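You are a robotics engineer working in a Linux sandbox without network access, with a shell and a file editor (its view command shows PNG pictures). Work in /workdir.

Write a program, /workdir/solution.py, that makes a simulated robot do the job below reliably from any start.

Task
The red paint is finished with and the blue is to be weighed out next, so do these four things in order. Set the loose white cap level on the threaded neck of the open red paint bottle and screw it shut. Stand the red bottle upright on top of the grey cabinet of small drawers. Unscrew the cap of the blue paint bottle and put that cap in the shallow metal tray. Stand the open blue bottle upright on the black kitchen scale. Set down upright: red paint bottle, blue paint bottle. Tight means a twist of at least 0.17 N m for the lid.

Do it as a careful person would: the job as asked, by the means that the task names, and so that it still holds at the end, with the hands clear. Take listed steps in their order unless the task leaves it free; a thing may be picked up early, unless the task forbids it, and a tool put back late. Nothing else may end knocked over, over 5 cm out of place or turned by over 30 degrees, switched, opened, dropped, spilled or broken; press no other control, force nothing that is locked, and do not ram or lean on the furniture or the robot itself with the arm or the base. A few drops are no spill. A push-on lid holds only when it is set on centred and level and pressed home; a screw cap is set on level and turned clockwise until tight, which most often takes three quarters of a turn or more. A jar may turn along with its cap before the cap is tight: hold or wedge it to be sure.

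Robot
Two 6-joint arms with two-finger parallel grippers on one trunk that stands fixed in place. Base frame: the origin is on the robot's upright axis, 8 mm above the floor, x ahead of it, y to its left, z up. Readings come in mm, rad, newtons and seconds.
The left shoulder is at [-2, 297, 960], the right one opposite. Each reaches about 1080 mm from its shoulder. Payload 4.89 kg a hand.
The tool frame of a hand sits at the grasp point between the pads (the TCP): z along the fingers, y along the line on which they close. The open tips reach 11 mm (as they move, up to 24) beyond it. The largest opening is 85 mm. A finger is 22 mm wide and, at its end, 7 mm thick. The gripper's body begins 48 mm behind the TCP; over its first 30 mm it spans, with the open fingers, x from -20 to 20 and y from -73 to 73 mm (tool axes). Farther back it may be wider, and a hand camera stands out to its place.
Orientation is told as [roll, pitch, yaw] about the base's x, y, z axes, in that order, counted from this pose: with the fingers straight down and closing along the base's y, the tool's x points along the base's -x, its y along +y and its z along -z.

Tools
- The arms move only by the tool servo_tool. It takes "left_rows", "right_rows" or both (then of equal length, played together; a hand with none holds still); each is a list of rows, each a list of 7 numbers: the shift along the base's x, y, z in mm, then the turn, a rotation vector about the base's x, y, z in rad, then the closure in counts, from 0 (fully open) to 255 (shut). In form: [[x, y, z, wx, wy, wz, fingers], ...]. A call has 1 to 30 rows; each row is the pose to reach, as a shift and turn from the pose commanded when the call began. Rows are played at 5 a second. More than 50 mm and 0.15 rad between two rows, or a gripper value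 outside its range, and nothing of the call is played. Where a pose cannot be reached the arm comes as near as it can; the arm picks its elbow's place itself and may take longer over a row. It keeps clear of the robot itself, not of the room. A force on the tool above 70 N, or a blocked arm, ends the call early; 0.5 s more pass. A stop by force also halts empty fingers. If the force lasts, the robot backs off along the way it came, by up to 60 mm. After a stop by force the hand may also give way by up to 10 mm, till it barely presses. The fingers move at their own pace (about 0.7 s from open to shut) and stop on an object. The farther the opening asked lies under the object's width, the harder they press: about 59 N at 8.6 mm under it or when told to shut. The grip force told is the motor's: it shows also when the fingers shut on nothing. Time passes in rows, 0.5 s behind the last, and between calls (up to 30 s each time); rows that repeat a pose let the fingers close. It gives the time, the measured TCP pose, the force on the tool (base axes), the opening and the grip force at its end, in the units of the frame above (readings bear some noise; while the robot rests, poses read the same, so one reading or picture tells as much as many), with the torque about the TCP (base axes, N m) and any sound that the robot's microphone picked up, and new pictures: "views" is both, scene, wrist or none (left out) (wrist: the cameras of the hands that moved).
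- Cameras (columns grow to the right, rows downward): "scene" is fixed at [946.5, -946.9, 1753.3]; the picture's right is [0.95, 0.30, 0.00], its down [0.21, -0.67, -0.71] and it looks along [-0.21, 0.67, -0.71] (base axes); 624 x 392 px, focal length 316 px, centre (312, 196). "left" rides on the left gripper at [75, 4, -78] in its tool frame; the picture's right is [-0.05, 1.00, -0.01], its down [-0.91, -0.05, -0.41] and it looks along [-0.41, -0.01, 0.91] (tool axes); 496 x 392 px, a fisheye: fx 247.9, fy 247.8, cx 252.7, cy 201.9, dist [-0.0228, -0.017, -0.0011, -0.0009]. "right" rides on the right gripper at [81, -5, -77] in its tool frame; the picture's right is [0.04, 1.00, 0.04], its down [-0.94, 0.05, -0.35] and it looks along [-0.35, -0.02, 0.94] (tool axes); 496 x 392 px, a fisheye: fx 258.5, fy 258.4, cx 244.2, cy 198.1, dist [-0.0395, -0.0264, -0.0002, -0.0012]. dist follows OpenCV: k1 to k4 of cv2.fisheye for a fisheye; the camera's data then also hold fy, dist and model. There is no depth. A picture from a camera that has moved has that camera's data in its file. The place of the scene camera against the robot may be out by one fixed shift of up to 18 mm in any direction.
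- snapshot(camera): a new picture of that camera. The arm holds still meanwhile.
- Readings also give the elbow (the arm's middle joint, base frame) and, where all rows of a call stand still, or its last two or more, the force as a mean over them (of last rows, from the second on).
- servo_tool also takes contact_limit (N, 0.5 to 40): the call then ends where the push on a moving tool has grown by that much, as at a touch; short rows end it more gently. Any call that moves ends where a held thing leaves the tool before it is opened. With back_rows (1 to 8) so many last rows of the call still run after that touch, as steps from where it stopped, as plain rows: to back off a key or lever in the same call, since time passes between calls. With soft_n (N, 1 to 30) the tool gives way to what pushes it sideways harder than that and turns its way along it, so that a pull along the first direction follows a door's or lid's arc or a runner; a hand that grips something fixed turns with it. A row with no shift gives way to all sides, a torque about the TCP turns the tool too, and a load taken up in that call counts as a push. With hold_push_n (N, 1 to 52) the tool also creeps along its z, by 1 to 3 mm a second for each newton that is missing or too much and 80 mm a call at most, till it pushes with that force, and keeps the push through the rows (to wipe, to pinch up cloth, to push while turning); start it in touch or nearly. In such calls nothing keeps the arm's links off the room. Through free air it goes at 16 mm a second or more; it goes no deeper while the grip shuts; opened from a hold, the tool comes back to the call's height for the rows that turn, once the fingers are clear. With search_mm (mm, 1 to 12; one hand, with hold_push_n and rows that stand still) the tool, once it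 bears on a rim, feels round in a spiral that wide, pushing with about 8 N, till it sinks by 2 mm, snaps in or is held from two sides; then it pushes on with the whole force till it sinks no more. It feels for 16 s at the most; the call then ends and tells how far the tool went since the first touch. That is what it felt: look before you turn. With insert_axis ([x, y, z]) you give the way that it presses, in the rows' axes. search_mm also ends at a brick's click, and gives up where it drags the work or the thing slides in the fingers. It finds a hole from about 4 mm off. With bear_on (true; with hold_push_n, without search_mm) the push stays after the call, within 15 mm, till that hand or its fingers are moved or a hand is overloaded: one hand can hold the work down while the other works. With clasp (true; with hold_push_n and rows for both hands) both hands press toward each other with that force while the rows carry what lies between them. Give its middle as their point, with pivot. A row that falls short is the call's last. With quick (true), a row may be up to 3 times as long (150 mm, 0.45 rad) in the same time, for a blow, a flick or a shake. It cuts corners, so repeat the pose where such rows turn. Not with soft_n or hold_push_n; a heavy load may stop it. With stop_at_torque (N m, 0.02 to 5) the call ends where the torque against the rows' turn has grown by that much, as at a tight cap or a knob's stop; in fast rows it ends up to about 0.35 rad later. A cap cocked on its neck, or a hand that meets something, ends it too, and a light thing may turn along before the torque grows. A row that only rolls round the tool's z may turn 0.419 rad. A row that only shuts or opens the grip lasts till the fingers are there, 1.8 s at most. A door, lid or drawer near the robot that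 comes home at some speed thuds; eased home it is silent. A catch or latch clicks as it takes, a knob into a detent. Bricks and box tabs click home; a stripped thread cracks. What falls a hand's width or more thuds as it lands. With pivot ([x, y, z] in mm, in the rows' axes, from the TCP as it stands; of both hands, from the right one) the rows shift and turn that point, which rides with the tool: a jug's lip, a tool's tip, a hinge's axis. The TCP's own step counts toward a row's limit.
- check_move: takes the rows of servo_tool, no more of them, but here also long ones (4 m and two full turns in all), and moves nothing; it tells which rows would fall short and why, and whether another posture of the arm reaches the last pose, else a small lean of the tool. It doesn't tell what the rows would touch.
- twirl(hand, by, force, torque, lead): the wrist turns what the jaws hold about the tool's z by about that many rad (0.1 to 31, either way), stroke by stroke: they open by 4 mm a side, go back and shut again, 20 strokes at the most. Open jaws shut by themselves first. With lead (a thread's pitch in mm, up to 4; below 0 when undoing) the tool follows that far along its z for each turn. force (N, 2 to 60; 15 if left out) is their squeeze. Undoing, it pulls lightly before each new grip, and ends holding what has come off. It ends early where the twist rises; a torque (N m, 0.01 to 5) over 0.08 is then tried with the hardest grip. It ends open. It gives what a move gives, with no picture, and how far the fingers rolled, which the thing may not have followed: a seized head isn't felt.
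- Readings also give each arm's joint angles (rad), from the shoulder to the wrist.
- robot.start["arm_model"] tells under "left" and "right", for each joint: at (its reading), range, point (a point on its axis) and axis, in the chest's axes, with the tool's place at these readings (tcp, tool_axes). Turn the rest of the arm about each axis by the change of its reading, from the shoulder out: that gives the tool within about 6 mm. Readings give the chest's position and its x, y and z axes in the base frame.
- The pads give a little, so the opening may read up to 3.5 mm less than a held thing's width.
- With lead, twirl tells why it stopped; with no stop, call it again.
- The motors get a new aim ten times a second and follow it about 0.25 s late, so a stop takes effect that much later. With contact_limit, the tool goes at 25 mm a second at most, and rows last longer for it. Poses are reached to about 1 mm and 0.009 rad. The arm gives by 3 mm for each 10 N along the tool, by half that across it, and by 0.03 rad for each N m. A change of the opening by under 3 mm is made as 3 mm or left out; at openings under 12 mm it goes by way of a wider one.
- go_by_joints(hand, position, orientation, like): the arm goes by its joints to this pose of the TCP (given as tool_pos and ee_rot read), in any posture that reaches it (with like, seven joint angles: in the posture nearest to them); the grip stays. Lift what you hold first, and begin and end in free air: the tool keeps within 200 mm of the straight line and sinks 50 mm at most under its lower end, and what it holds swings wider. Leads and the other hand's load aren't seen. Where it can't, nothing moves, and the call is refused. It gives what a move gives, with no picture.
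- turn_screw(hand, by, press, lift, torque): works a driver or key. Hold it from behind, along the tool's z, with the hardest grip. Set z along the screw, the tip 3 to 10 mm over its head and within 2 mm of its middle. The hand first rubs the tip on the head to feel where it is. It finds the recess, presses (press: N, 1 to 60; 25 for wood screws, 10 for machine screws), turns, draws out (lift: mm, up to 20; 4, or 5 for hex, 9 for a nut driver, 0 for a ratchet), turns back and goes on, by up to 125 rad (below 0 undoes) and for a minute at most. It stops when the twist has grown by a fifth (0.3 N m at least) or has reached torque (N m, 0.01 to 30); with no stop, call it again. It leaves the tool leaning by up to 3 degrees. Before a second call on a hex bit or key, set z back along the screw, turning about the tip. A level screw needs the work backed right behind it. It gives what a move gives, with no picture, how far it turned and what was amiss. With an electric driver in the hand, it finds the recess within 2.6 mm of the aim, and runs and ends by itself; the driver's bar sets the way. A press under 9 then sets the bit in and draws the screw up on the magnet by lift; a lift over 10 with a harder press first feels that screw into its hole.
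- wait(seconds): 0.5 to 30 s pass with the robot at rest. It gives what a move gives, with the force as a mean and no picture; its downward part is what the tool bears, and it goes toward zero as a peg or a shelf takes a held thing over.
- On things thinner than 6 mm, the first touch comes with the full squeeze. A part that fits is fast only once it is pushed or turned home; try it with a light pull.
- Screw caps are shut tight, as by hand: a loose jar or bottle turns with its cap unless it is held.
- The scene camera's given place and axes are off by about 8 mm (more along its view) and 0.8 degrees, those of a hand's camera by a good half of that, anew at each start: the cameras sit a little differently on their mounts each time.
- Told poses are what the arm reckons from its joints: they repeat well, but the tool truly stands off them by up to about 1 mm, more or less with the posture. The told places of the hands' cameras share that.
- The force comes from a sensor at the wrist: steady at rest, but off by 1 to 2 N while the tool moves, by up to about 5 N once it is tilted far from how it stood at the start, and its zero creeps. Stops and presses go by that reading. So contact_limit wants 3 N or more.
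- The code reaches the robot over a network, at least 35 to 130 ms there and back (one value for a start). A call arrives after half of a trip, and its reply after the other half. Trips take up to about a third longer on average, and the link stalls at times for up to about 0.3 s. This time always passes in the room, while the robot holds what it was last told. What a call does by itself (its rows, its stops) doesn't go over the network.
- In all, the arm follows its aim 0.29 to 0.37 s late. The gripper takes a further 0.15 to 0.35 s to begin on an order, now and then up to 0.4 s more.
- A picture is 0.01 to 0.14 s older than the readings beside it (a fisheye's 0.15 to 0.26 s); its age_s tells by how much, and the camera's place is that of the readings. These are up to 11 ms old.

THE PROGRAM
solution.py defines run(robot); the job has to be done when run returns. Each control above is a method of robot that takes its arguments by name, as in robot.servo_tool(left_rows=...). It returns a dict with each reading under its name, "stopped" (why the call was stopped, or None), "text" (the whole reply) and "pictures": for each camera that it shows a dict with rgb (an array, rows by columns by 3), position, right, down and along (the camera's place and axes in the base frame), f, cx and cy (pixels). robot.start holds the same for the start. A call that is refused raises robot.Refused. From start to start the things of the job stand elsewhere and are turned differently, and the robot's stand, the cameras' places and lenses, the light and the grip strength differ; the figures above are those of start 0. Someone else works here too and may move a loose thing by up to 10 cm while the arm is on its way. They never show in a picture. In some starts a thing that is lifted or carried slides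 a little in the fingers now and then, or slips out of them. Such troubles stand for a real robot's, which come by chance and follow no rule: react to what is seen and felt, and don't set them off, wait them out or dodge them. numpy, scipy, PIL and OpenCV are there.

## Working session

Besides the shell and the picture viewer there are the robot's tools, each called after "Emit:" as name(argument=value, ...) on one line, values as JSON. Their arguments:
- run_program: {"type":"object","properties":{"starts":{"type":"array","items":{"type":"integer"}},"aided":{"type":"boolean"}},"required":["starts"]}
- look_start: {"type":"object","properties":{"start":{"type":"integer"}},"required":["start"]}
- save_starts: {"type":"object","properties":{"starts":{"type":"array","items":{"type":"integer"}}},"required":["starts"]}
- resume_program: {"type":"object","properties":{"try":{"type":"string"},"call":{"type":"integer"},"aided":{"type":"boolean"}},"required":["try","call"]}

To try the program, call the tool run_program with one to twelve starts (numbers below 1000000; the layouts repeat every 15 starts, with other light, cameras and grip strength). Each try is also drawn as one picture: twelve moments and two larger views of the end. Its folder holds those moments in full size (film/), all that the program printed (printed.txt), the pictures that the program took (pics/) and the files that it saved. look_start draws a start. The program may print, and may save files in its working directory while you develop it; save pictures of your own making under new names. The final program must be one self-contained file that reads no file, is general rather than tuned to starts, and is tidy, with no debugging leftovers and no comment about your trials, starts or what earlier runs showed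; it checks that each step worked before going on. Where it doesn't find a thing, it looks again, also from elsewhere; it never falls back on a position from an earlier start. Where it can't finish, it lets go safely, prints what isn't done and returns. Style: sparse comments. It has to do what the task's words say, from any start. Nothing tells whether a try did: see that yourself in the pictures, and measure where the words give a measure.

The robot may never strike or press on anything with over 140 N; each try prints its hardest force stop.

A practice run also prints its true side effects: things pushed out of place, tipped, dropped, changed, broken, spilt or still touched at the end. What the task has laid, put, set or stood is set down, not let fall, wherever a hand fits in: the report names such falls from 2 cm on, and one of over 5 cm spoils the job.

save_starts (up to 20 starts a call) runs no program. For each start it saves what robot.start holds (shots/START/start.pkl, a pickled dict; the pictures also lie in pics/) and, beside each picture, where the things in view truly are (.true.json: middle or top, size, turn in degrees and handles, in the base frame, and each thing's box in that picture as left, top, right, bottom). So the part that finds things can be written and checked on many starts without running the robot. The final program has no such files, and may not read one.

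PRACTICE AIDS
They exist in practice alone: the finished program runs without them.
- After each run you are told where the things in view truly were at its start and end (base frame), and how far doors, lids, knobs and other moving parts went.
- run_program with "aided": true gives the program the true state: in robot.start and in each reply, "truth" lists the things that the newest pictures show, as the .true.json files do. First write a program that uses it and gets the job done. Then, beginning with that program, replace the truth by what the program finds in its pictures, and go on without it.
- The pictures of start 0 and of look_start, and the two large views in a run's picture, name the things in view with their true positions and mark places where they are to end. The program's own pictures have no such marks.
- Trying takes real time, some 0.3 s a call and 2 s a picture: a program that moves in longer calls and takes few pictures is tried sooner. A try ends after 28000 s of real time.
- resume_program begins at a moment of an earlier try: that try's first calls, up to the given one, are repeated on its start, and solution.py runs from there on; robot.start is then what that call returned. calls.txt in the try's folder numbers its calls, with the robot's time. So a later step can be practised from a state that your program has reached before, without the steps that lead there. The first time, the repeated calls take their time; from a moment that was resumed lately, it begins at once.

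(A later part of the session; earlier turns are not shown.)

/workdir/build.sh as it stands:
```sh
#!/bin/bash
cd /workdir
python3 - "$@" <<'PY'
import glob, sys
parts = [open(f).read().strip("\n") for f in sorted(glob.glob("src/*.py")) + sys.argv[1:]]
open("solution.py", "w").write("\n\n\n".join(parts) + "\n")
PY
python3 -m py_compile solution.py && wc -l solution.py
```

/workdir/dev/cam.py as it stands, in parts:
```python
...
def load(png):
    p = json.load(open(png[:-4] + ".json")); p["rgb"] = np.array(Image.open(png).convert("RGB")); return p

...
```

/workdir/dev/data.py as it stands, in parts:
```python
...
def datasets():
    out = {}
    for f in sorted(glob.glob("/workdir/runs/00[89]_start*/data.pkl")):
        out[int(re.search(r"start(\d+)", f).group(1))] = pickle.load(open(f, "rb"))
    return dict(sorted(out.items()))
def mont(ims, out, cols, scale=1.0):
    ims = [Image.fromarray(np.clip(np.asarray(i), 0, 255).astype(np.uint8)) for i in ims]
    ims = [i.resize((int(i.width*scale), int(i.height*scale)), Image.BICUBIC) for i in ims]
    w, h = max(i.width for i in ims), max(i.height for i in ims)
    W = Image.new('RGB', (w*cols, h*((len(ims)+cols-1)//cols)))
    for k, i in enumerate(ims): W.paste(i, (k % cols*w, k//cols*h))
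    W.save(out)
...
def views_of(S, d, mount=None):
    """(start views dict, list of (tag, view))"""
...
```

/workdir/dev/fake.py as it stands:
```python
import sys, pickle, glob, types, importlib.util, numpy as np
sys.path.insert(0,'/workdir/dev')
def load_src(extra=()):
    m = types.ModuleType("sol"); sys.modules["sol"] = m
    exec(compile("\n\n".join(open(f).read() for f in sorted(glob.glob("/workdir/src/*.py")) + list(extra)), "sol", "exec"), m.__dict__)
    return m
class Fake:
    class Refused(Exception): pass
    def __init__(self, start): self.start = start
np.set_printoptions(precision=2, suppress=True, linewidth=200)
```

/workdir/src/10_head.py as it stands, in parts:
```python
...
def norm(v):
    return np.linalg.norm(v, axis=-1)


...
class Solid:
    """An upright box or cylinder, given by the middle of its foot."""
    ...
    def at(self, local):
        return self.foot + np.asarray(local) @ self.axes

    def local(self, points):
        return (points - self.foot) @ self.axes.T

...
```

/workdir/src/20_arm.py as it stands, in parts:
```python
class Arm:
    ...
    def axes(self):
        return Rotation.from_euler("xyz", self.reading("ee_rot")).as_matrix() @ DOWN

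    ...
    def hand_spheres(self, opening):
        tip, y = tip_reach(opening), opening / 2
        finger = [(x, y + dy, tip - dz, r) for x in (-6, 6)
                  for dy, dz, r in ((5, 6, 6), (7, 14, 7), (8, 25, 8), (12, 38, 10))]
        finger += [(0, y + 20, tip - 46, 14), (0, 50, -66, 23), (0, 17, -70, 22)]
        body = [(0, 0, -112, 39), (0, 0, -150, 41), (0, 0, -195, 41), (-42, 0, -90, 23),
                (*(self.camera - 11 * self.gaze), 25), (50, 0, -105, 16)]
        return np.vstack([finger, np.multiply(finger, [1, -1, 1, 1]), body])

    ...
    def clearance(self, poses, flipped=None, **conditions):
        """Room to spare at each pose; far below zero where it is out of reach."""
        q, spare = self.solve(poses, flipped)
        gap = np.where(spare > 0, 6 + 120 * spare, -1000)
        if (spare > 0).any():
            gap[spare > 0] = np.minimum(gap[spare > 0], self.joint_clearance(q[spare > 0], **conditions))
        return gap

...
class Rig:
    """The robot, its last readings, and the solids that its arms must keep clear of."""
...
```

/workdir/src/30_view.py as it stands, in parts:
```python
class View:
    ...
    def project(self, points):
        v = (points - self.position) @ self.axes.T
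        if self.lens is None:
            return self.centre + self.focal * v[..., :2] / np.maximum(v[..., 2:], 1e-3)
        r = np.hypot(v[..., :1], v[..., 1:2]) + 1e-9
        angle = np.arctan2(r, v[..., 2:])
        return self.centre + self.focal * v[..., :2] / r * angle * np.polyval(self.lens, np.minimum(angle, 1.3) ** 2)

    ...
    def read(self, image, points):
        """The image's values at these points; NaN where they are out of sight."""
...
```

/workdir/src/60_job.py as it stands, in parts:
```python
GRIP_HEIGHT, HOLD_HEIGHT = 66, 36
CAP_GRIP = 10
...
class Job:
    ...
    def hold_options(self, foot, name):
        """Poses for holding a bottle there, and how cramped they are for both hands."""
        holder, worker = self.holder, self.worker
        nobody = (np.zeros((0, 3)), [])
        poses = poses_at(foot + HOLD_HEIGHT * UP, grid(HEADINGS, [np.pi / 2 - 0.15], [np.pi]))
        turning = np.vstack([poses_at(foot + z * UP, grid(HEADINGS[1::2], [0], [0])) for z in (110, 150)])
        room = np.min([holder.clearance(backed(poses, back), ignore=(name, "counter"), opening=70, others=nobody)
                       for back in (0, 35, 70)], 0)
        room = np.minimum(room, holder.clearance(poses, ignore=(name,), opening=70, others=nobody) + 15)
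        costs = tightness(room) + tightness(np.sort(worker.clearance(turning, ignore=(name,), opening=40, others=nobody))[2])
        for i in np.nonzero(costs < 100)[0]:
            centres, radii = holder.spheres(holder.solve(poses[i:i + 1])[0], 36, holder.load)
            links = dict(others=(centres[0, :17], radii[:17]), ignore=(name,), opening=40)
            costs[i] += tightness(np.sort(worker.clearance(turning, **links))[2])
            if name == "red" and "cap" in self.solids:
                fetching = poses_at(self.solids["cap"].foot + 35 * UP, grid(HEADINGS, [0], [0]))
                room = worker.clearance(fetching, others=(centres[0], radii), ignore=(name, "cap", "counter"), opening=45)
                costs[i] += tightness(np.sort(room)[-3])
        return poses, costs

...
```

View /workdir/tmp/m.png

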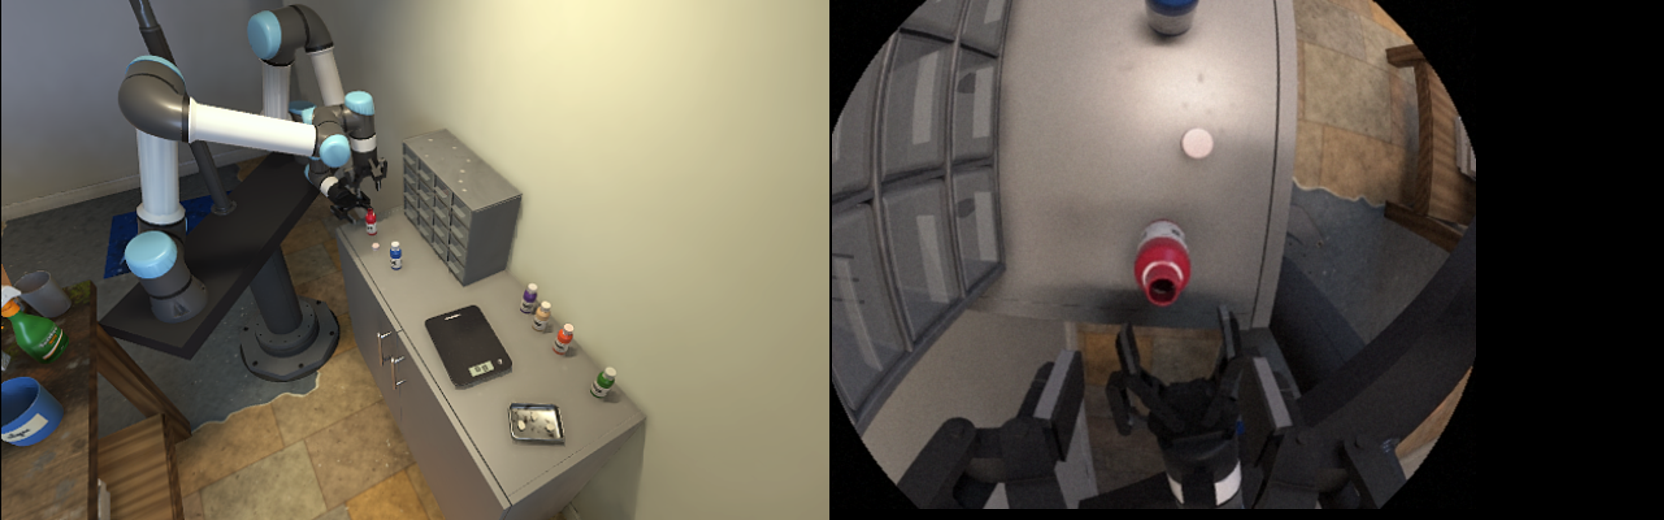

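```bash
cd /workdir && python3 - <<'EOF'
import sys; sys.path.insert(0,'dev')
from data import *
import cv2
S=load_src(); D=datasets()
ims=[]
def draw(v,arm,half=130):
    p=arm.position-80*arm.axes[:,2]; px=v.project(p); k=v.focal[0]/S.norm(p-v.position)
    h=int(half*k); z=500/(2*h)
    im=cv2.resize(cv2.getRectSubPix(v.rgb,(2*h,2*h),tuple(map(float,px))),None,fx=z,fy=z,interpolation=cv2.INTER_CUBIC)
    im=np.clip(255*(np.clip(im,0,255)/255)**0.6,0,255).astype(np.uint8).copy(); im2=im.copy()
    for x,y,zz,r in arm.hand_spheres(arm.width)[22:]:
        c=arm.position+arm.axes@[x,y,zz]; q=(v.project(c)-px+h)*z
        cv2.circle(im2,tuple(map(int,q)),int(r*v.focal[0]/S.norm(c-v.position)*z),(0,255,0),1)
    ims.extend([im2])
d=D[10]; first,vs=views_of(S,d); rig=S.Rig(Fake(d['start'])); draw(first['scene'],rig.arms['right'])
d=D[0]; first,vs=views_of(S,d); rig=S.Rig(Fake(d['start']))
for (t,v),s in zip(vs[-2:],d['shots'][-2:]):
    rig.reply={**rig.reply,**s['reply']}; draw(v,rig.arms['right'])
mont(ims,'tmp/m.png',3)
EOF
```

```text
(no output)
```

View /workdir/tmp/m.png

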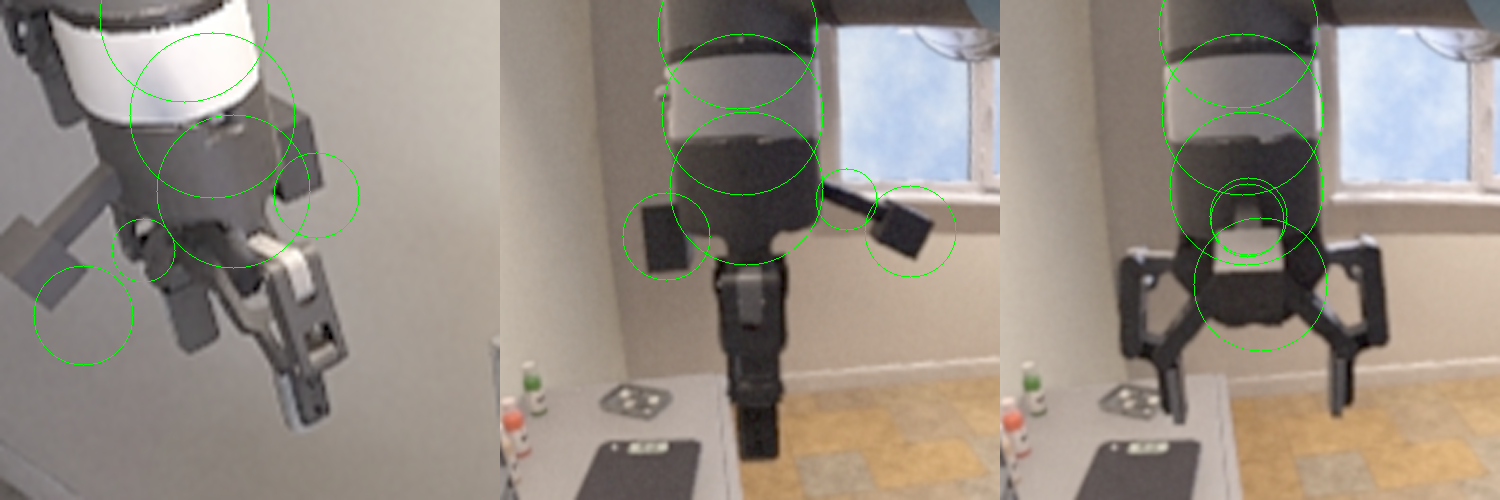

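```bash
cd /workdir && python3 - <<'EOF'
s=open('src/20_arm.py').read()
s=s.replace("(0, 0, -195, 41), (-42, 0, -90, 23),\n                (*(self.camera - 11 * self.gaze), 25), (50, 0, -105, 16)]","(0, 0, -195, 41), (-41, 0, -79, 17), (-41, 0, -94, 17),\n                (*(self.camera - 11 * self.gaze), 23), (50, 0, -105, 16)]")
open('src/20_arm.py','w').write(s)
s=open('src/60_job.py').read()
s=s.replace("GRIP_HEIGHT, HOLD_HEIGHT = 66, 36","GRIP_HEIGHT, HOLD_HEIGHT = 66, 58").replace("np.pi / 2 - 0.15","np.pi / 2 - 0.06")
s=s.replace('''        room = np.minimum(room, holder.clearance(poses, ignore=(name,), opening=70, others=nobody) + 15)
''','')
open('src/60_job.py','w').write(s)
EOF
./build.sh dev/hook.py
```

```text
1247 solution.py
```

Emit:
run_program(starts=[0], aided=true)

```text
start 0: the program ran to its end; ended at 464 s after 139 calls; force stops 0; side effects: none; picture: runs/015_start0/film.png
truly, at the start (base frame, mm): red paint bottle middle [566.0, 84.0, 841.0], turned -4.0 degrees; small parts cabinet top top [756.0, 82.0, 1092.0], turned -45.0 degrees; blue paint bottle middle [616.0, -92.0, 841.0], turned -23.0 degrees; scrap tray middle [1093.0, -483.0, 803.0], turned -165.0 degrees; kitchen scale pan top [883.0, -303.0, 810.0], turned 38.0 degrees; top left small parts cabinet drawer middle [650.0, 181.0, 1040.0], slid to 0.0 (shut 0.0, open 125.0); top second small parts cabinet drawer middle [718.0, 113.0, 1040.0], slid to 0.0 (shut 0.0, open 125.0)
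truly, at the end (base frame, mm): red paint bottle middle [751.0, 73.0, 1142.0], turned -108.0 degrees; small parts cabinet top top [756.0, 82.0, 1092.0], turned -45.0 degrees; blue paint bottle middle [883.0, -303.0, 860.0], turned -98.0 degrees; scrap tray middle [1093.0, -482.0, 803.0], turned -165.0 degrees; kitchen scale pan top [883.0, -303.0, 810.0], turned 38.0 degrees; kitchen scale middle [894.0, -317.0, 801.0], turned 38.0 degrees; kitchen scale tare button middle [990.0, -351.0, 812.0], slid to -0.0 (shut 0.0, open 2.0); lid middle [1075.0, -198.0, 886.0], turned -38.0 degrees; lid middle [1035.0, -144.0, 886.0], turned 0.0 degrees; sand paint bottle middle [1075.0, -198.0, 841.0], turned -38.0 degrees; lid middle [1083.0, -468.0, 810.0], turned -57.0 degrees; lid middle [1136.0, -255.0, 886.0], turned -38.0 degrees; violet paint bottle middle [1035.0, -144.0, 841.0], turned 0.0 degrees; foam offcut middle [1062.0, -503.0, 802.0], turned -67.0 degrees; foam offcut middle [1094.0, -471.0, 802.0], turned -118.0 degrees; orange paint bottle middle [1136.0, -255.0, 841.0], turned -38.0 degrees
truly, parts that move: top left small parts cabinet drawer slides from 0 (shut) to 125 (open) mm: 0 at the start, 0 to 0 on the way, 0 at the end; top second small parts cabinet drawer slides from 0 (shut) to 125 (open) mm: 0 at the start, 0 to 0 on the way, 0 at the end; second left small parts cabinet drawer slides from 0 (shut) to 125 (open) mm: -0 at the start, -0 to -0 on the way, -0 at the end; third left small parts cabinet drawer slides from 0 (shut) to 125 (open) mm: 0 at the start, 0 to 0 on the way, 0 at the end; second second small parts cabinet drawer slides from 0 (shut) to 125 (open) mm: 0 at the start, 0 to 0 on the way, 0 at the end; bottom left small parts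 cabinet drawer slides from 0 (shut) to 125 (open) mm: 0 at the start, 0 to 0 on the way, 0 at the end; third second small parts cabinet drawer slides from 0 (shut) to 125 (open) mm: 0 at the start, 0 to 0 on the way, 0 at the end; top third small parts cabinet drawer slides from 0 (shut) to 125 (open) mm: 0 at the start, 0 to 0 on the way, 0 at the end
prepare done at 62.4
seat True [ 0.2  0.1 24.4]
searched [ 2.1 -1.  15.2]
time: 187.1 the twist at the wrist rose to the torque asked for
top over rim [0.  0.  3.6] 99.75354732623896
cap_red done at 206.0
shelve_red done at 244.9
time: 381.0 it has come off its thread and is still held
tray at 34.55354732623903 [6.  0.6 2.7]
uncap_blue done at 415.4
weigh_blue done at 464.2
```

```bash
cd /workdir && cut -c1-190 runs/015_start0/log.txt | grep -v "TEXT stopped in row" | sed -n '/^18 /,$p'
```

```text
18 t72 hold>locate>look_at>travel r servo 15  [545.6 -35.1 958.4] w 85.3 gf 0.0 F [-0.2  0.5 -0.7] Mz -0.03 
19 t76 hold>locate>look_at>travel r servo 15  [572.6 -48.1 993.7] w 85.3 gf 0.1 F [ 0.4  0.3 -0.3] Mz 0.02 
20 t77 hold>locate>look_at>shoot r servo 1 {'views': 'wrist'} [572.6 -48.  993.6] w 85.3 gf 0.1 F [ 0.1  0.1 -0.4] Mz -0.01 
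    spot red True [567.3  83.7 791.1] 0.87
21 t82 hold>pick_bottle>travel r servo 15  [551.7   3.9 973.6] w 85.3 gf 0.0 F [ 0.  -0.2  0.7] Mz 0.0 
22 t85 hold>pick_bottle>travel r servo 14  [532.7  50.2 956.4] w 85.3 gf 0.0 F [ 0.5 -0.1  0.5] Mz 0.09 
23 t86 hold>pick_bottle>shoot r servo 1 {'views': 'wrist'} [534.1  49.6 956.5] w 60.3 gf 0.1 F [ 0.4 -0.2  0.5] Mz 0.07 
    spot red True [568.6  84.4 791.1] 0.89
24 t89 hold>pick_bottle>reach_in>line r servo 6  [549.8  66.2 911.2] w 60.3 gf 0.2 F [0.3 0.  1.2] Mz 0.07 
25 t96 hold>pick_bottle>reach_in>feel r servo 30 {'contact_limit': 5} [568.4  84.6 857.6] w 60.3 gf 0.2 F [ 0.7 -0.1  1.3] Mz 0.1 
26 t98 hold>pick_bottle>grip r servo 1  [568.4  84.6 857.8] w 34.8 gf 17.5 F [0.8 0.4 3.9] Mz 0.1 
27 t99 hold>pick_bottle>line r servo 3  [568.1  84.6 872.2] w 34.8 gf 17.4 F [ 0.5  0.4 -0.5] Mz 0.04 
28 t102 hold>put_bottle>travel r servo 11  [484.8  40.8 882.1] w 34.8 gf 17.1 F [ 0.5 -0.1 -0.2] Mz 0.08 
29 t106 hold>put_bottle>feel r servo 22 {'contact_limit': 4} [484.9  41.1 857.7] w 34.8 gf 17.5 F [0.1 0.2 1.1] Mz 0.05 STOP stopped in row 19 (right hand): the force on the tool changed by 
30 t108 hold>put_bottle>grip r servo 1  [484.9  41.1 857.7] w 60.1 gf 0.0 F [0.1 0.2 1.1] Mz 0.05 
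31 t110 hold>put_bottle>line r servo 9  [451.1   6.2 956.6] w 60.1 gf 0.1 F [0.7 0.2 0.1] Mz 0.06 
32 t111 hold>put_bottle>shoot r servo 1 {'views': 'wrist'} [451.    6.2 956.3] w 60.1 gf 0.2 F [0.4 0.  0. ] Mz 0.05 
    truth red paint bottle [483.0, 40.0, 842.0] tilt 0
    spot red True [485.6  40.9 791.1] 0.87
33 t116 hold>watch>travel r servo 18  [485.8  40.6 980.8] w 60.1 gf 0.1 F [-0.2 -0.4 -0.5] Mz -0.02 
34 t117 hold>watch>shoot r servo 1 {'views': 'wrist'} [485.7  40.7 980.7] w 60.1 gf 0.0 F [-0.1 -0.5 -0.5] Mz -0.02 
    spot red True [483.2  40.4 791.1] 0.85
35 t121 hold>travel l servo 15  [436.   90.6 853. ] w 70.5 gf 0.1 F [ 2.5 -3.1 -3.1] Mz 0.08 
36 t122 hold>watch>travel r servo 1  [482.5  39.4 980.8] w 60.1 gf 0.1 F [ 0.2 -0.3 -0.4] Mz 0.0 
37 t123 hold>watch>shoot r servo 1 {'views': 'wrist'} [482.6  39.5 980.8] w 60.1 gf 0.1 F [ 0.2 -0.5 -0.3] Mz -0.01 
    spot red True [483.5  40.5 791.1] 0.85
38 t125 hold>reach_in>line l servo 3  [444.8  79.  852.2] w 70.5 gf 0.0 F [ 2.  -2.7 -3.5] Mz 0.09 
39 t132 hold>reach_in>feel l servo 30 {'contact_limit': 5} [483.5  40.1 849.1] w 70.5 gf 0.1 F [ 1.7 -3.  -3.6] Mz 0.15 
40 t134 hold>grip l servo 1  [483.4  40.2 849.3] w 33.5 gf 55.3 F [ 1.9 -3.  -3.3] Mz 0.11 
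41 t135 hold>watch>travel r servo 1  [483.6  39.9 980.6] w 60.1 gf 0.1 F [ 0.2 -0.2 -0.1] Mz -0.03 
42 t136 hold>watch>shoot r servo 1 {'views': 'wrist'} [483.5  39.9 980.6] w 60.1 gf 0.0 F [ 0.2 -0.3 -0.1] Mz -0.02 
    spot red True [483.8  41.4 791.1] 0.82
43 t138 touch_top>line r servo 6  [483.4  41.  930.8] w 0.0 gf 47.4 F [0.1 0.3 0.1] Mz -0.01 
44 t141 touch_top>feel r servo 18 {'contact_limit': 4} [483.9  41.1 914.4] w 0.0 gf 47.5 F [0.1 0.5 1.1] Mz -0.02 STOP stopped in row 13 (right hand): the force on the tool changed by as muc
45 t142 touch_top>line r servo 3  [483.6  41.  926.2] w 0.0 gf 47.6 F [ 0.2  0.  -0.2] Mz -0.02 
46 t145 pick_cap>travel r servo 10  [525.3 -34.2 917.4] w 44.5 gf 0.0 F [-0.2  0.3  0. ] Mz -0.02 
47 t146 pick_cap>shoot r servo 1 {'views': 'wrist'} [525.1 -34.1 917.4] w 44.5 gf 0.0 F [-0.2  0.   0. ] Mz -0.02 
    truth red paint bottle [484.0, 40.0, 842.0] tilt 0
    spot cap True [525.1 -34.1 791.1] 0
48 t148 pick_cap>line r servo 7  [524.7 -34.4 842.1] w 44.5 gf 0.0 F [0.2 0.  0.5] Mz -0.01 
49 t153 pick_cap>feel r servo 25 {'contact_limit': 4} [525.  -34.1 814.5] w 44.5 gf 0.0 F [0.  0.2 0.4] Mz -0.01 STOP stopped in row 21 (right hand): the force on the tool changed by as much
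50 t154 pick_cap>line r servo 1  [525.1 -33.9 817.5] w 44.5 gf 0.1 F [ 0.3  0.3 -0.3] Mz -0.01 
51 t155 pick_cap>grip r servo 1  [525.1 -33.9 817.6] w 23.1 gf 23.6 F [ 0.   0.4 -0.1] Mz -0.01 
52 t156 pick_cap>line r servo 3  [524.9 -34.  836.9] w 23.1 gf 23.6 F [-0.4  0.6 -0.4] Mz -0.02 
53 t159 seat_cap>travel r servo 11  [483.4  41.5 945.4] w 23.1 gf 23.7 F [0.1 0.5 0.3] Mz -0.01 
54 t161 seat_cap>line r servo 4  [483.5  41.5 925.1] w 23.1 gf 23.7 F [0.  0.4 0. ] Mz 0.0 
55 t163 seat_cap>feel r servo 14 {'contact_limit': 4} [484.   41.5 915.3] w 23.1 gf 23.4 F [-0.1  0.3  1.2] Mz 0.0 STOP stopped in row 8 (right hand): the force on the tool changed by as muc
56 t169 seat_cap r servo 3 {'hold_push_n': 8, 'search_mm': 7} [485.9  40.4 906.1] w 23.1 gf 23.4 F [-0.6 -0.2  0.6] Mz 0.0 STOP stopped in row 3 (right hand): it sank and bears again, or is 
    TEXT the right tool went since the first touch: [1.7, -1.2, -9.4] | stopped in row 3 (right hand): it sank and bears again, or is held from two sides; the commanded pose is now the measu
57 t187 twirl r twirl 0 {'by': 12, 'force': 30, 'lead': np.int64(4), 'torque': 0.3} [485.5  40.5 903.4] w 35.1 gf 0.0 F [0. 0. 0.] Mz -0.02 STOP the twist at the wrist rose to the torque ask
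    TEXT fingers rolled: 3.997 | strokes: 3 | stopped: the twist at the wrist rose to the torque asked for
58 t189 grip r servo 1  [485.5  40.5 903.4] w 45.2 gf 0.0 F [0.  0.2 0. ] Mz -0.02 
59 t190 line r servo 4  [485.2  40.3 933.4] w 45.2 gf 0.1 F [ 0.1  0.1 -0.8] Mz -0.03 
60 t192 touch_top>line r servo 1  [483.5  40.8 931. ] w 0.0 gf 47.0 F [-0.2 -0.1 -0.4] Mz -0.01 
61 t194 touch_top>feel r servo 18 {'contact_limit': 4} [483.8  41.2 918. ] w 0.0 gf 49.6 F [-0.3  0.4  0.6] Mz 0.0 STOP stopped in row 10 (right hand): the force on the tool changed by as mu
62 t196 touch_top>line r servo 3  [484.   41.  930.3] w 0.0 gf 47.5 F [ 0.1  0.  -0.4] Mz -0.03 
63 t198 line r servo 6  [483.   41.7 979.8] w 0.0 gf 47.1 F [-0.1  0.2 -0.4] Mz -0.02 
64 t199 let_go>grip l servo 1  [483.7  40.4 849. ] w 69.9 gf 0.1 F [ 2.1 -2.8 -3.5] Mz 0.08 
65 t201 let_go>line l servo 7  [434.3  89.7 853.6] w 69.9 gf 0.1 F [ 2.6 -3.2 -3.1] Mz 0.07 
66 t206 let_go>rest_holder>travel l servo 20  [ 389.9  439.9 1149.8] w 69.9 gf 0.1 F [ 1.2 -4.  -0.9] Mz 0.48 
67 t212 pick_bottle>travel r servo 22  [454.6 -19.2 980.2] w 0.0 gf 47.2 F [-0.1  0.5  0.4] Mz 0.02 
68 t216 pick_bottle>travel r servo 21  [529.8  29.9 956.3] w 0.0 gf 47.3 F [-0.5  0.1 -0.7] Mz -0.08 
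69 t218 pick_bottle>shoot r servo 1 {'views': 'wrist'} [529.7  29.8 956.4] w 59.5 gf 0.1 F [-0.7 -0.2 -0.5] Mz -0.1 
    truth lid [484.0, 40.0, 886.0] tilt 0
    truth lid [616.0, -92.0, 886.0] tilt 0
    spot red True [483.4  39.7 791.1] 0.91
70 t221 pick_bottle>reach_in>line r servo 6  [508.5  33.  911. ] w 59.5 gf 0.1 F [-0.1  0.  -0.5] Mz -0.05 
71 t228 pick_bottle>reach_in>feel r servo 30 {'contact_limit': 5} [483.1  39.6 857.1] w 59.5 gf 0.1 F [ 0.   0.  -0.4] Mz -0.09 
72 t229 pick_bottle>grip r servo 1  [483.1  39.6 857.3] w 34.3 gf 18.7 F [0.1 0.2 0.3] Mz -0.08 
73 t230 pick_bottle>line r servo 3  [482.9  39.4 872. ] w 34.3 gf 19.4 F [-0.1 -0.1 -2.1] Mz -0.1 
74 t236 put_bottle>travel r servo 23  [ 753.1   73.8 1181.7] w 34.3 gf 19.5 F [-0.1  0.1 -0.6] Mz 0.05 
75 t240 put_bottle>feel r servo 22 {'contact_limit': 4} [ 752.9   74.1 1157.5] w 34.3 gf 19.2 F [0.5 0.2 1.2] Mz 0.08 STOP stopped in row 19 (right hand): the force on the tool changed by as
76 t242 put_bottle>grip r servo 1  [ 752.9   74.1 1157.5] w 60.1 gf 0.1 F [0.2 0.5 0.9] Mz 0.06 
77 t244 put_bottle>line r servo 9  [ 729.4   32.2 1256.1] w 60.1 gf 0.1 F [0.4 0.5 0.1] Mz 0.06 
78 t245 put_bottle>shoot r servo 1 {'views': 'wrist'} [ 729.4   32.1 1256.1] w 60.1 gf 0.1 F [0.4 0.3 0. ] Mz 0.07 
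    truth red paint bottle [751.0, 73.0, 1142.0] tilt 0
    truth lid [751.0, 73.0, 1186.0] tilt 0
    spot red True [ 753.2   73.  1091.1] 0.94
79 t250 locate>look_at>travel r servo 22  [ 977.1 -424.4  953.4] w 60.1 gf 0.2 F [0.  0.1 0.9] Mz -0.01 
80 t251 locate>look_at>shoot r servo 1 {'views': 'wrist'} [ 977.  -424.3  953.3] w 60.1 gf 0.0 F [0.  0.2 0.7] Mz -0.02 
    truth lid [1136.0, -255.0, 886.0] tilt 0
    truth lid [1075.0, -198.0, 886.0] tilt 0
    truth lid [1235.0, -354.0, 886.0] tilt 0
    spot tray True [1093.1 -483.8  791.1] 0
81 t257 hold>locate>look_at>travel r servo 26  [ 390.6  -11.9 1040.1] w 60.1 gf 0.0 F [-0.5  0.1 -0.7] Mz -0.06 
82 t258 hold>locate>look_at>shoot r servo 1 {'views': 'wrist'} [ 390.9  -12.  1040.1] w 60.1 gf 0.1 F [-0.3  0.  -0.5] Mz -0.06 
    truth lid [616.0, -92.0, 886.0] tilt 0
    truth lid [751.0, 73.0, 1186.0] tilt 0
    spot blue False [423.7  -7.3 791.1] 0.57
83 t263 hold>locate>look_at>travel r servo 19  [ 403.2  -12.4 1079.5] w 60.1 gf 0.1 F [-0.3  0.6 -0.8] Mz -0.01 
84 t268 hold>locate>look_at>travel r servo 18  [ 416.1  -11.9 1120. ] w 60.1 gf 0.0 F [-0.2  0.1  0.2] Mz 0.01 
85 t272 hold>locate>look_at>travel r servo 18  [ 427.1  -11.8 1156.5] w 60.1 gf 0.1 F [ 0.  -0.2 -0.6] Mz -0.03 
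86 t273 hold>locate>look_at>shoot r servo 1 {'views': 'wrist'} [ 427.1  -11.8 1156.4] w 60.1 gf 0.0 F [-0.1 -0.1 -0.7] Mz -0.02 
    truth lid [616.0, -92.0, 886.0] tilt 0
    spot blue False [423.7  -7.3 791.1] 0.57
87 t278 hold>locate>overview>look_at>travel r servo 19  [ 489.3   16.6 1160.2] w 60.1 gf 0.0 F [-0.8  0.3  0.3] Mz -0.01 
88 t282 hold>locate>overview>look_at>travel r servo 19  [ 552.7   44.8 1164.4] w 60.1 gf 0.1 F [-0.3  0.1 -0.1] Mz -0.01 
89 t283 hold>locate>overview>look_at>shoot r servo 1 {'views': 'wrist'} [ 552.6   44.8 1164.4] w 60.1 gf 0.1 F [-0.3 -0.2 -0.2] Mz -0.01 
    truth lid [751.0, 73.0, 1186.0] tilt 0
    truth lid [616.0, -92.0, 886.0] tilt 0
90 t286 hold>locate>overview>look_at>travel r servo 13  [ 778.2 -182.3 1164.6] w 60.1 gf 0.0 F [-0.6  0.1 -0.2] Mz -0.03 
91 t287 hold>locate>overview>look_at>shoot r servo 1 {'views': 'wrist'} [ 778.1 -182.  1164.6] w 60.1 gf 0.1 F [-0.4  0.3 -0.2] Mz -0.04 
    truth lid [751.0, 73.0, 1186.0] tilt 0
    truth lid [616.0, -92.0, 886.0] tilt 0
    truth lid [1035.0, -144.0, 886.0] tilt 0
92 t290 hold>locate>overview>look_at>travel r servo 12  [ 872.6 -360.5 1123.6] w 60.1 gf 0.0 F [-0.4  0.1  0.6] Mz 0.01 
93 t291 hold>locate>overview>look_at>shoot r servo 1 {'views': 'wrist'} [ 872.5 -360.2 1123.7] w 60.1 gf 0.1 F [-0.4  0.1  0.5] Mz 0.01 
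    truth lid [1075.0, -198.0, 886.0] tilt 0
    truth lid [1035.0, -144.0, 886.0] tilt 0
    truth lid [1136.0, -255.0, 886.0] tilt 0
    spot scale True [ 894.4 -317.5  791.1] 0
    spot tray True [1091.1 -481.8  791.1] 0
    spot bottles False  {'bottle 7': ([1138.0, -256.0, 791.0], 8, np.True_, np.float64(0.97)), 'bottle 8': ([1077.0, -198.0, 791.0], 30, np.True_, np.float64(0.96)), 'bottle 10': ([1037.0, -
    spot cap True [ 862.  -373.8  809.1] 0
94 t301 hold>locate>look_at>travel r servo 17  [ 758.2 -230.1 1081. ] w 60.1 gf 0.0 F [0.1 0.  0. ] Mz -0.04 
95 t305 hold>locate>look_at>travel r servo 16  [ 649.9 -106.  1039.7] w 60.1 gf 0.1 F [ 0.  -0.2  0.4] Mz 0.02 
96 t306 hold>locate>look_at>shoot r servo 1 {'views': 'wrist'} [ 649.9 -106.1 1039.7] w 60.1 gf 0.1 F [-0.2 -0.1  0.4] Mz 0.02 
    truth lid [616.0, -92.0, 886.0] tilt 0
    spot blue True [618.2 -92.6 791.1] 0.94
97 t311 hold>watch>travel r servo 19  [ 634.3  -99.4 1010.5] w 60.1 gf 0.1 F [ 0.1 -0.1 -0.1] Mz 0.02 
98 t316 hold>watch>travel r servo 19  [619.  -92.4 981.2] w 60.1 gf 0.2 F [-0.1  0.3 -0.4] Mz -0.02 
99 t316 hold>watch>shoot r servo 1 {'views': 'wrist'} [618.9 -92.5 981.2] w 60.1 gf 0.0 F [ 0.2  0.3 -0.4] Mz -0.02 
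    spot blue True [617.2 -92.8 791.1] 0.93
100 t323 hold>travel l servo 22  [557.  -57.5 852.7] w 69.9 gf 0.0 F [ 2.4 -3.4 -2.8] Mz 0.28 
101 t324 hold>watch>travel r servo 1  [617.8 -92.9 981.4] w 60.1 gf 0.0 F [-0.1  0.5 -0.1] Mz -0.03 
102 t325 hold>watch>shoot r servo 1 {'views': 'wrist'} [617.9 -92.9 981.3] w 60.1 gf 0.0 F [ 0.   0.3 -0.2] Mz -0.03 
    spot blue True [617.2 -93.  791.1] 0.93
103 t327 hold>reach_in>line l servo 3  [570.  -65.5 852.9] w 69.9 gf 0.0 F [ 2.1 -3.6 -3.2] Mz 0.34 
104 t333 hold>reach_in>feel l servo 30 {'contact_limit': 5} [616.6 -93.  849.3] w 69.9 gf 0.1 F [ 2.3 -3.7 -3.4] Mz 0.32 
105 t335 hold>grip l servo 1  [616.6 -93.  849.4] w 33.5 gf 58.5 F [ 2.1 -3.6 -3.1] Mz 0.31 
106 t336 hold>watch>travel r servo 1  [617.9 -92.9 981.3] w 60.1 gf 0.0 F [ 0.   0.1 -0.4] Mz -0.03 
107 t337 hold>watch>shoot r servo 1 {'views': 'wrist'} [617.9 -92.9 981.3] w 60.1 gf 0.0 F [ 0.   0.4 -0.3] Mz -0.02 
    truth blue paint bottle [616.0, -93.0, 842.0] tilt 0
    truth lid [616.0, -93.0, 886.0] tilt 0
    spot blue True [616.8 -93.5 791.1] 0.92
108 t339 touch_top>line r servo 6  [616.8 -93.6 930.4] w 0.0 gf 47.3 F [-0.3  0.3 -0.1] Mz -0.02 
109 t342 touch_top>feel r servo 18 {'contact_limit': 4} [617.  -93.7 918.1] w 0.0 gf 48.6 F [-0.4  0.1  0.5] Mz -0.03 STOP stopped in row 11 (right hand): the force on the tool changed by as
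110 t343 touch_top>line r servo 3  [616.7 -93.8 929.4] w 0.0 gf 47.6 F [-0.3  0.2 -0.9] Mz -0.02 
111 t345 grip r servo 1  [616.7 -93.8 929.9] w 45.2 gf 0.0 F [-0.3  0.3 -0.5] Mz -0.04 
112 t349 feel r servo 17 {'contact_limit': 5} [616.7 -93.5 904.3] w 45.2 gf 0.1 F [0.1 0.1 0.2] Mz -0.01 
113 t381 twirl r twirl 0 {'by': -14, 'force': 30, 'lead': np.int64(-4), 'torque': 1.0} [617.1 -92.5 913.7] w 23.7 gf 58.4 F [-0.2  0.2 -0.5] Mz -0.01 STOP it has come off its thread and is s
    TEXT fingers rolled: -6.283 | strokes: 3 | stopped: it has come off its thread and is still held
114 t383 line r servo 5  [616.8 -92.7 948.9] w 23.7 gf 25.3 F [-0.3  0.  -0.7] Mz 0.0 
115 t388 travel r servo 22  [ 665.1 -236.9 1091.9] w 23.7 gf 25.1 F [-0.4  0.4 -0.6] Mz -0.01 
116 t393 travel r servo 21  [ 828.  -365.6 1053.5] w 23.7 gf 25.2 F [-0.3  0.1  0.1] Mz 0.05 
117 t398 travel r servo 21  [1074.6 -466.7  861.6] w 23.7 gf 25.8 F [ 0.4 -0.6  1.1] Mz 0.08 
118 t403 feel r servo 30 {'contact_limit': 4} [1074.7 -466.6  825.7] w 23.7 gf 25.7 F [ 0.4 -0.3  1.8] Mz 0.05 STOP stopped in row 24 (right hand): the force on the tool changed by as much a
119 t405 grip r servo 1  [1074.7 -466.7  826.1] w 34.8 gf 0.1 F [ 0.5 -0.8  2.4] Mz 0.06 
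120 t407 line r servo 6  [1074.6 -466.9  885.5] w 34.8 gf 0.1 F [ 0.7 -0.7  0.9] Mz 0.08 
121 t408 let_go>grip l servo 1  [616.5 -93.1 849.7] w 69.9 gf 0.1 F [ 2.5 -4.  -3.4] Mz 0.35 
122 t410 let_go>line l servo 7  [556.4 -57.7 854.4] w 69.9 gf 0.1 F [ 2.8 -4.  -3.3] Mz 0.33 
123 t415 let_go>rest_holder>travel l servo 22  [ 389.2  439.8 1150.6] w 69.9 gf 0.0 F [ 2.2 -3.8 -0.9] Mz 0.52 
124 t421 locate>look_at>travel r servo 25  [ 982.2 -383.9  975.6] w 34.3 gf 0.0 F [0.3 0.2 0.5] Mz 0.05 
125 t427 locate>look_at>travel r servo 25  [ 889.7 -301.8 1065.8] w 34.8 gf 0.2 F [ 0.4 -0.2 -0.6] Mz 0.02 
126 t428 locate>look_at>shoot r servo 1 {'views': 'wrist'} [ 889.7 -302.  1065.8] w 34.3 gf 0.1 F [ 0.4 -0.4 -0.7] Mz 0.02 
    truth scrap tray [1093.0, -482.0, 803.0] tilt 0
    truth lid [1075.0, -198.0, 886.0] tilt 0
    truth lid [1035.0, -144.0, 886.0] tilt 0
    truth lid [1136.0, -255.0, 886.0] tilt 0
    spot scale False [ 894.4 -317.5  791.1] 0
127 t432 locate>look_at>travel r servo 16  [ 861.8 -316.5 1152.2] w 34.3 gf 0.1 F [-0.2 -0.2  0.4] Mz 0.05 
128 t433 locate>look_at>shoot r servo 1 {'views': 'wrist'} [ 861.8 -316.6 1152.2] w 34.8 gf 0.0 F [0.  0.1 0.3] Mz 0.03 
    truth lid [1075.0, -198.0, 886.0] tilt 0
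    truth lid [1035.0, -144.0, 886.0] tilt 0
    truth lid [1136.0, -255.0, 886.0] tilt 0
    spot scale True [ 894.5 -317.6  791.1] 0
129 t437 pick_bottle>travel r servo 14  [ 657.8 -117.7  956.6] w 34.3 gf 0.0 F [-0.4 -0.2 -0.5] Mz -0.08 
130 t438 pick_bottle>shoot r servo 1 {'views': 'wrist'} [ 658.2 -117.4  956.5] w 59.5 gf 0.0 F [ 0.  -0.2 -0.8] Mz -0.08 
    spot blue True [616.  -93.7 791.1] 0.88
131 t441 pick_bottle>reach_in>line r servo 6  [ 638.9 -106.4  910.9] w 59.5 gf 0.0 F [-0.2  0.  -0.3] Mz -0.08 
132 t448 pick_bottle>reach_in>feel r servo 30 {'contact_limit': 5} [616.3 -93.9 857. ] w 59.5 gf 0.1 F [-0.2 -0.1 -0.5] Mz -0.06 
133 t449 pick_bottle>grip r servo 1  [616.3 -93.9 857.1] w 34.3 gf 19.0 F [-0.1  0.1 -0.1] Mz -0.06 
134 t450 pick_bottle>line r servo 3  [615.6 -94.  872. ] w 34.3 gf 19.3 F [-0.4  0.1 -2. ] Mz -0.08 
135 t455 put_bottle>travel r servo 19  [ 883.2 -303.1  900. ] w 34.3 gf 19.0 F [ 0.1 -0.1 -0.4] Mz 0.03 
136 t459 put_bottle>feel r servo 22 {'contact_limit': 4} [ 883.6 -303.4  875.2] w 34.3 gf 18.8 F [-0.1  0.   0.9] Mz 0.03 STOP stopped in row 20 (right hand): the force on the tool changed b
137 t461 put_bottle>grip r servo 1  [ 883.6 -303.4  875.3] w 60.1 gf 0.1 F [-0.1  0.1  0.5] Mz 0.02 
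138 t463 put_bottle>line r servo 9  [ 870.8 -349.7  974. ] w 60.1 gf 0.1 F [ 0.   0.1 -0.5] Mz 0.02 
139 t464 put_bottle>shoot r servo 1 {'views': 'wrist'} [ 870.8 -349.6  973.8] w 60.1 gf 0.1 F [ 0.   0.1 -0.4] Mz 0.02 
    truth blue paint bottle [883.0, -303.0, 860.0] tilt 0
    truth lid [1075.0, -198.0, 886.0] tilt 0
    truth lid [1035.0, -144.0, 886.0] tilt 0
    truth lid [1083.0, -468.0, 810.0] tilt 42
    truth lid [1136.0, -255.0, 886.0] tilt 0
    spot blue True [ 883.4 -303.9  809.1] 0.88
```

```bash
cd /workdir
python3 - <<'EOF'
import sys; sys.path.insert(0,'dev')
from data import *
S=load_src(); D=datasets(); M=pickle.load(open('tmp/mounts.pkl','rb'))
rows=[[],[]]
for s,d in D.items():
    first,vs=views_of(S,d,M[s]); T=d['truth']
    k=T['scrap tray']; so=S.Solid(np.array(k['centre'])-11*S.UP,22,yaw=np.radians(k['yaw']))
    U,V=np.meshgrid(np.arange(-66,66,.55),np.arange(48,-48,-.55))
    for r,(tag,v) in zip(rows,vs[2:4]): r.append(np.nan_to_num(v.read(v.rgb,so.at(np.stack([U,V,0*U+9],-1)))))
    print(s,[ (so.local(np.array(t['centre'])).round()) for n,t in T.items() if 'foam' in n])
mont(rows[0][:7]+rows[1][:7]+rows[0][7:]+rows[1][7:],'tmp/m.png',7)
EOF
```

```text
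0 [array([-32.,  11.,  10.])]
1 [array([-33.,  11.,  10.])]
2 [array([33.,  9.,  9.])]
3 [array([-33.,  11.,   9.])]
4 [array([34.,  9., 10.])]
5 [array([-32.,  12.,   9.])]
6 [array([-32.,  11.,  10.])]
7 [array([33.,  9.,  9.])]
8 [array([34.,  9., 10.])]
9 [array([34.,  9., 10.])]
10 [array([ -1., -15.,   9.])]
11 [array([34., 10.,  9.])]
13 [array([ -0., -15.,   9.])]
14 [array([33.,  9., 10.])]
```

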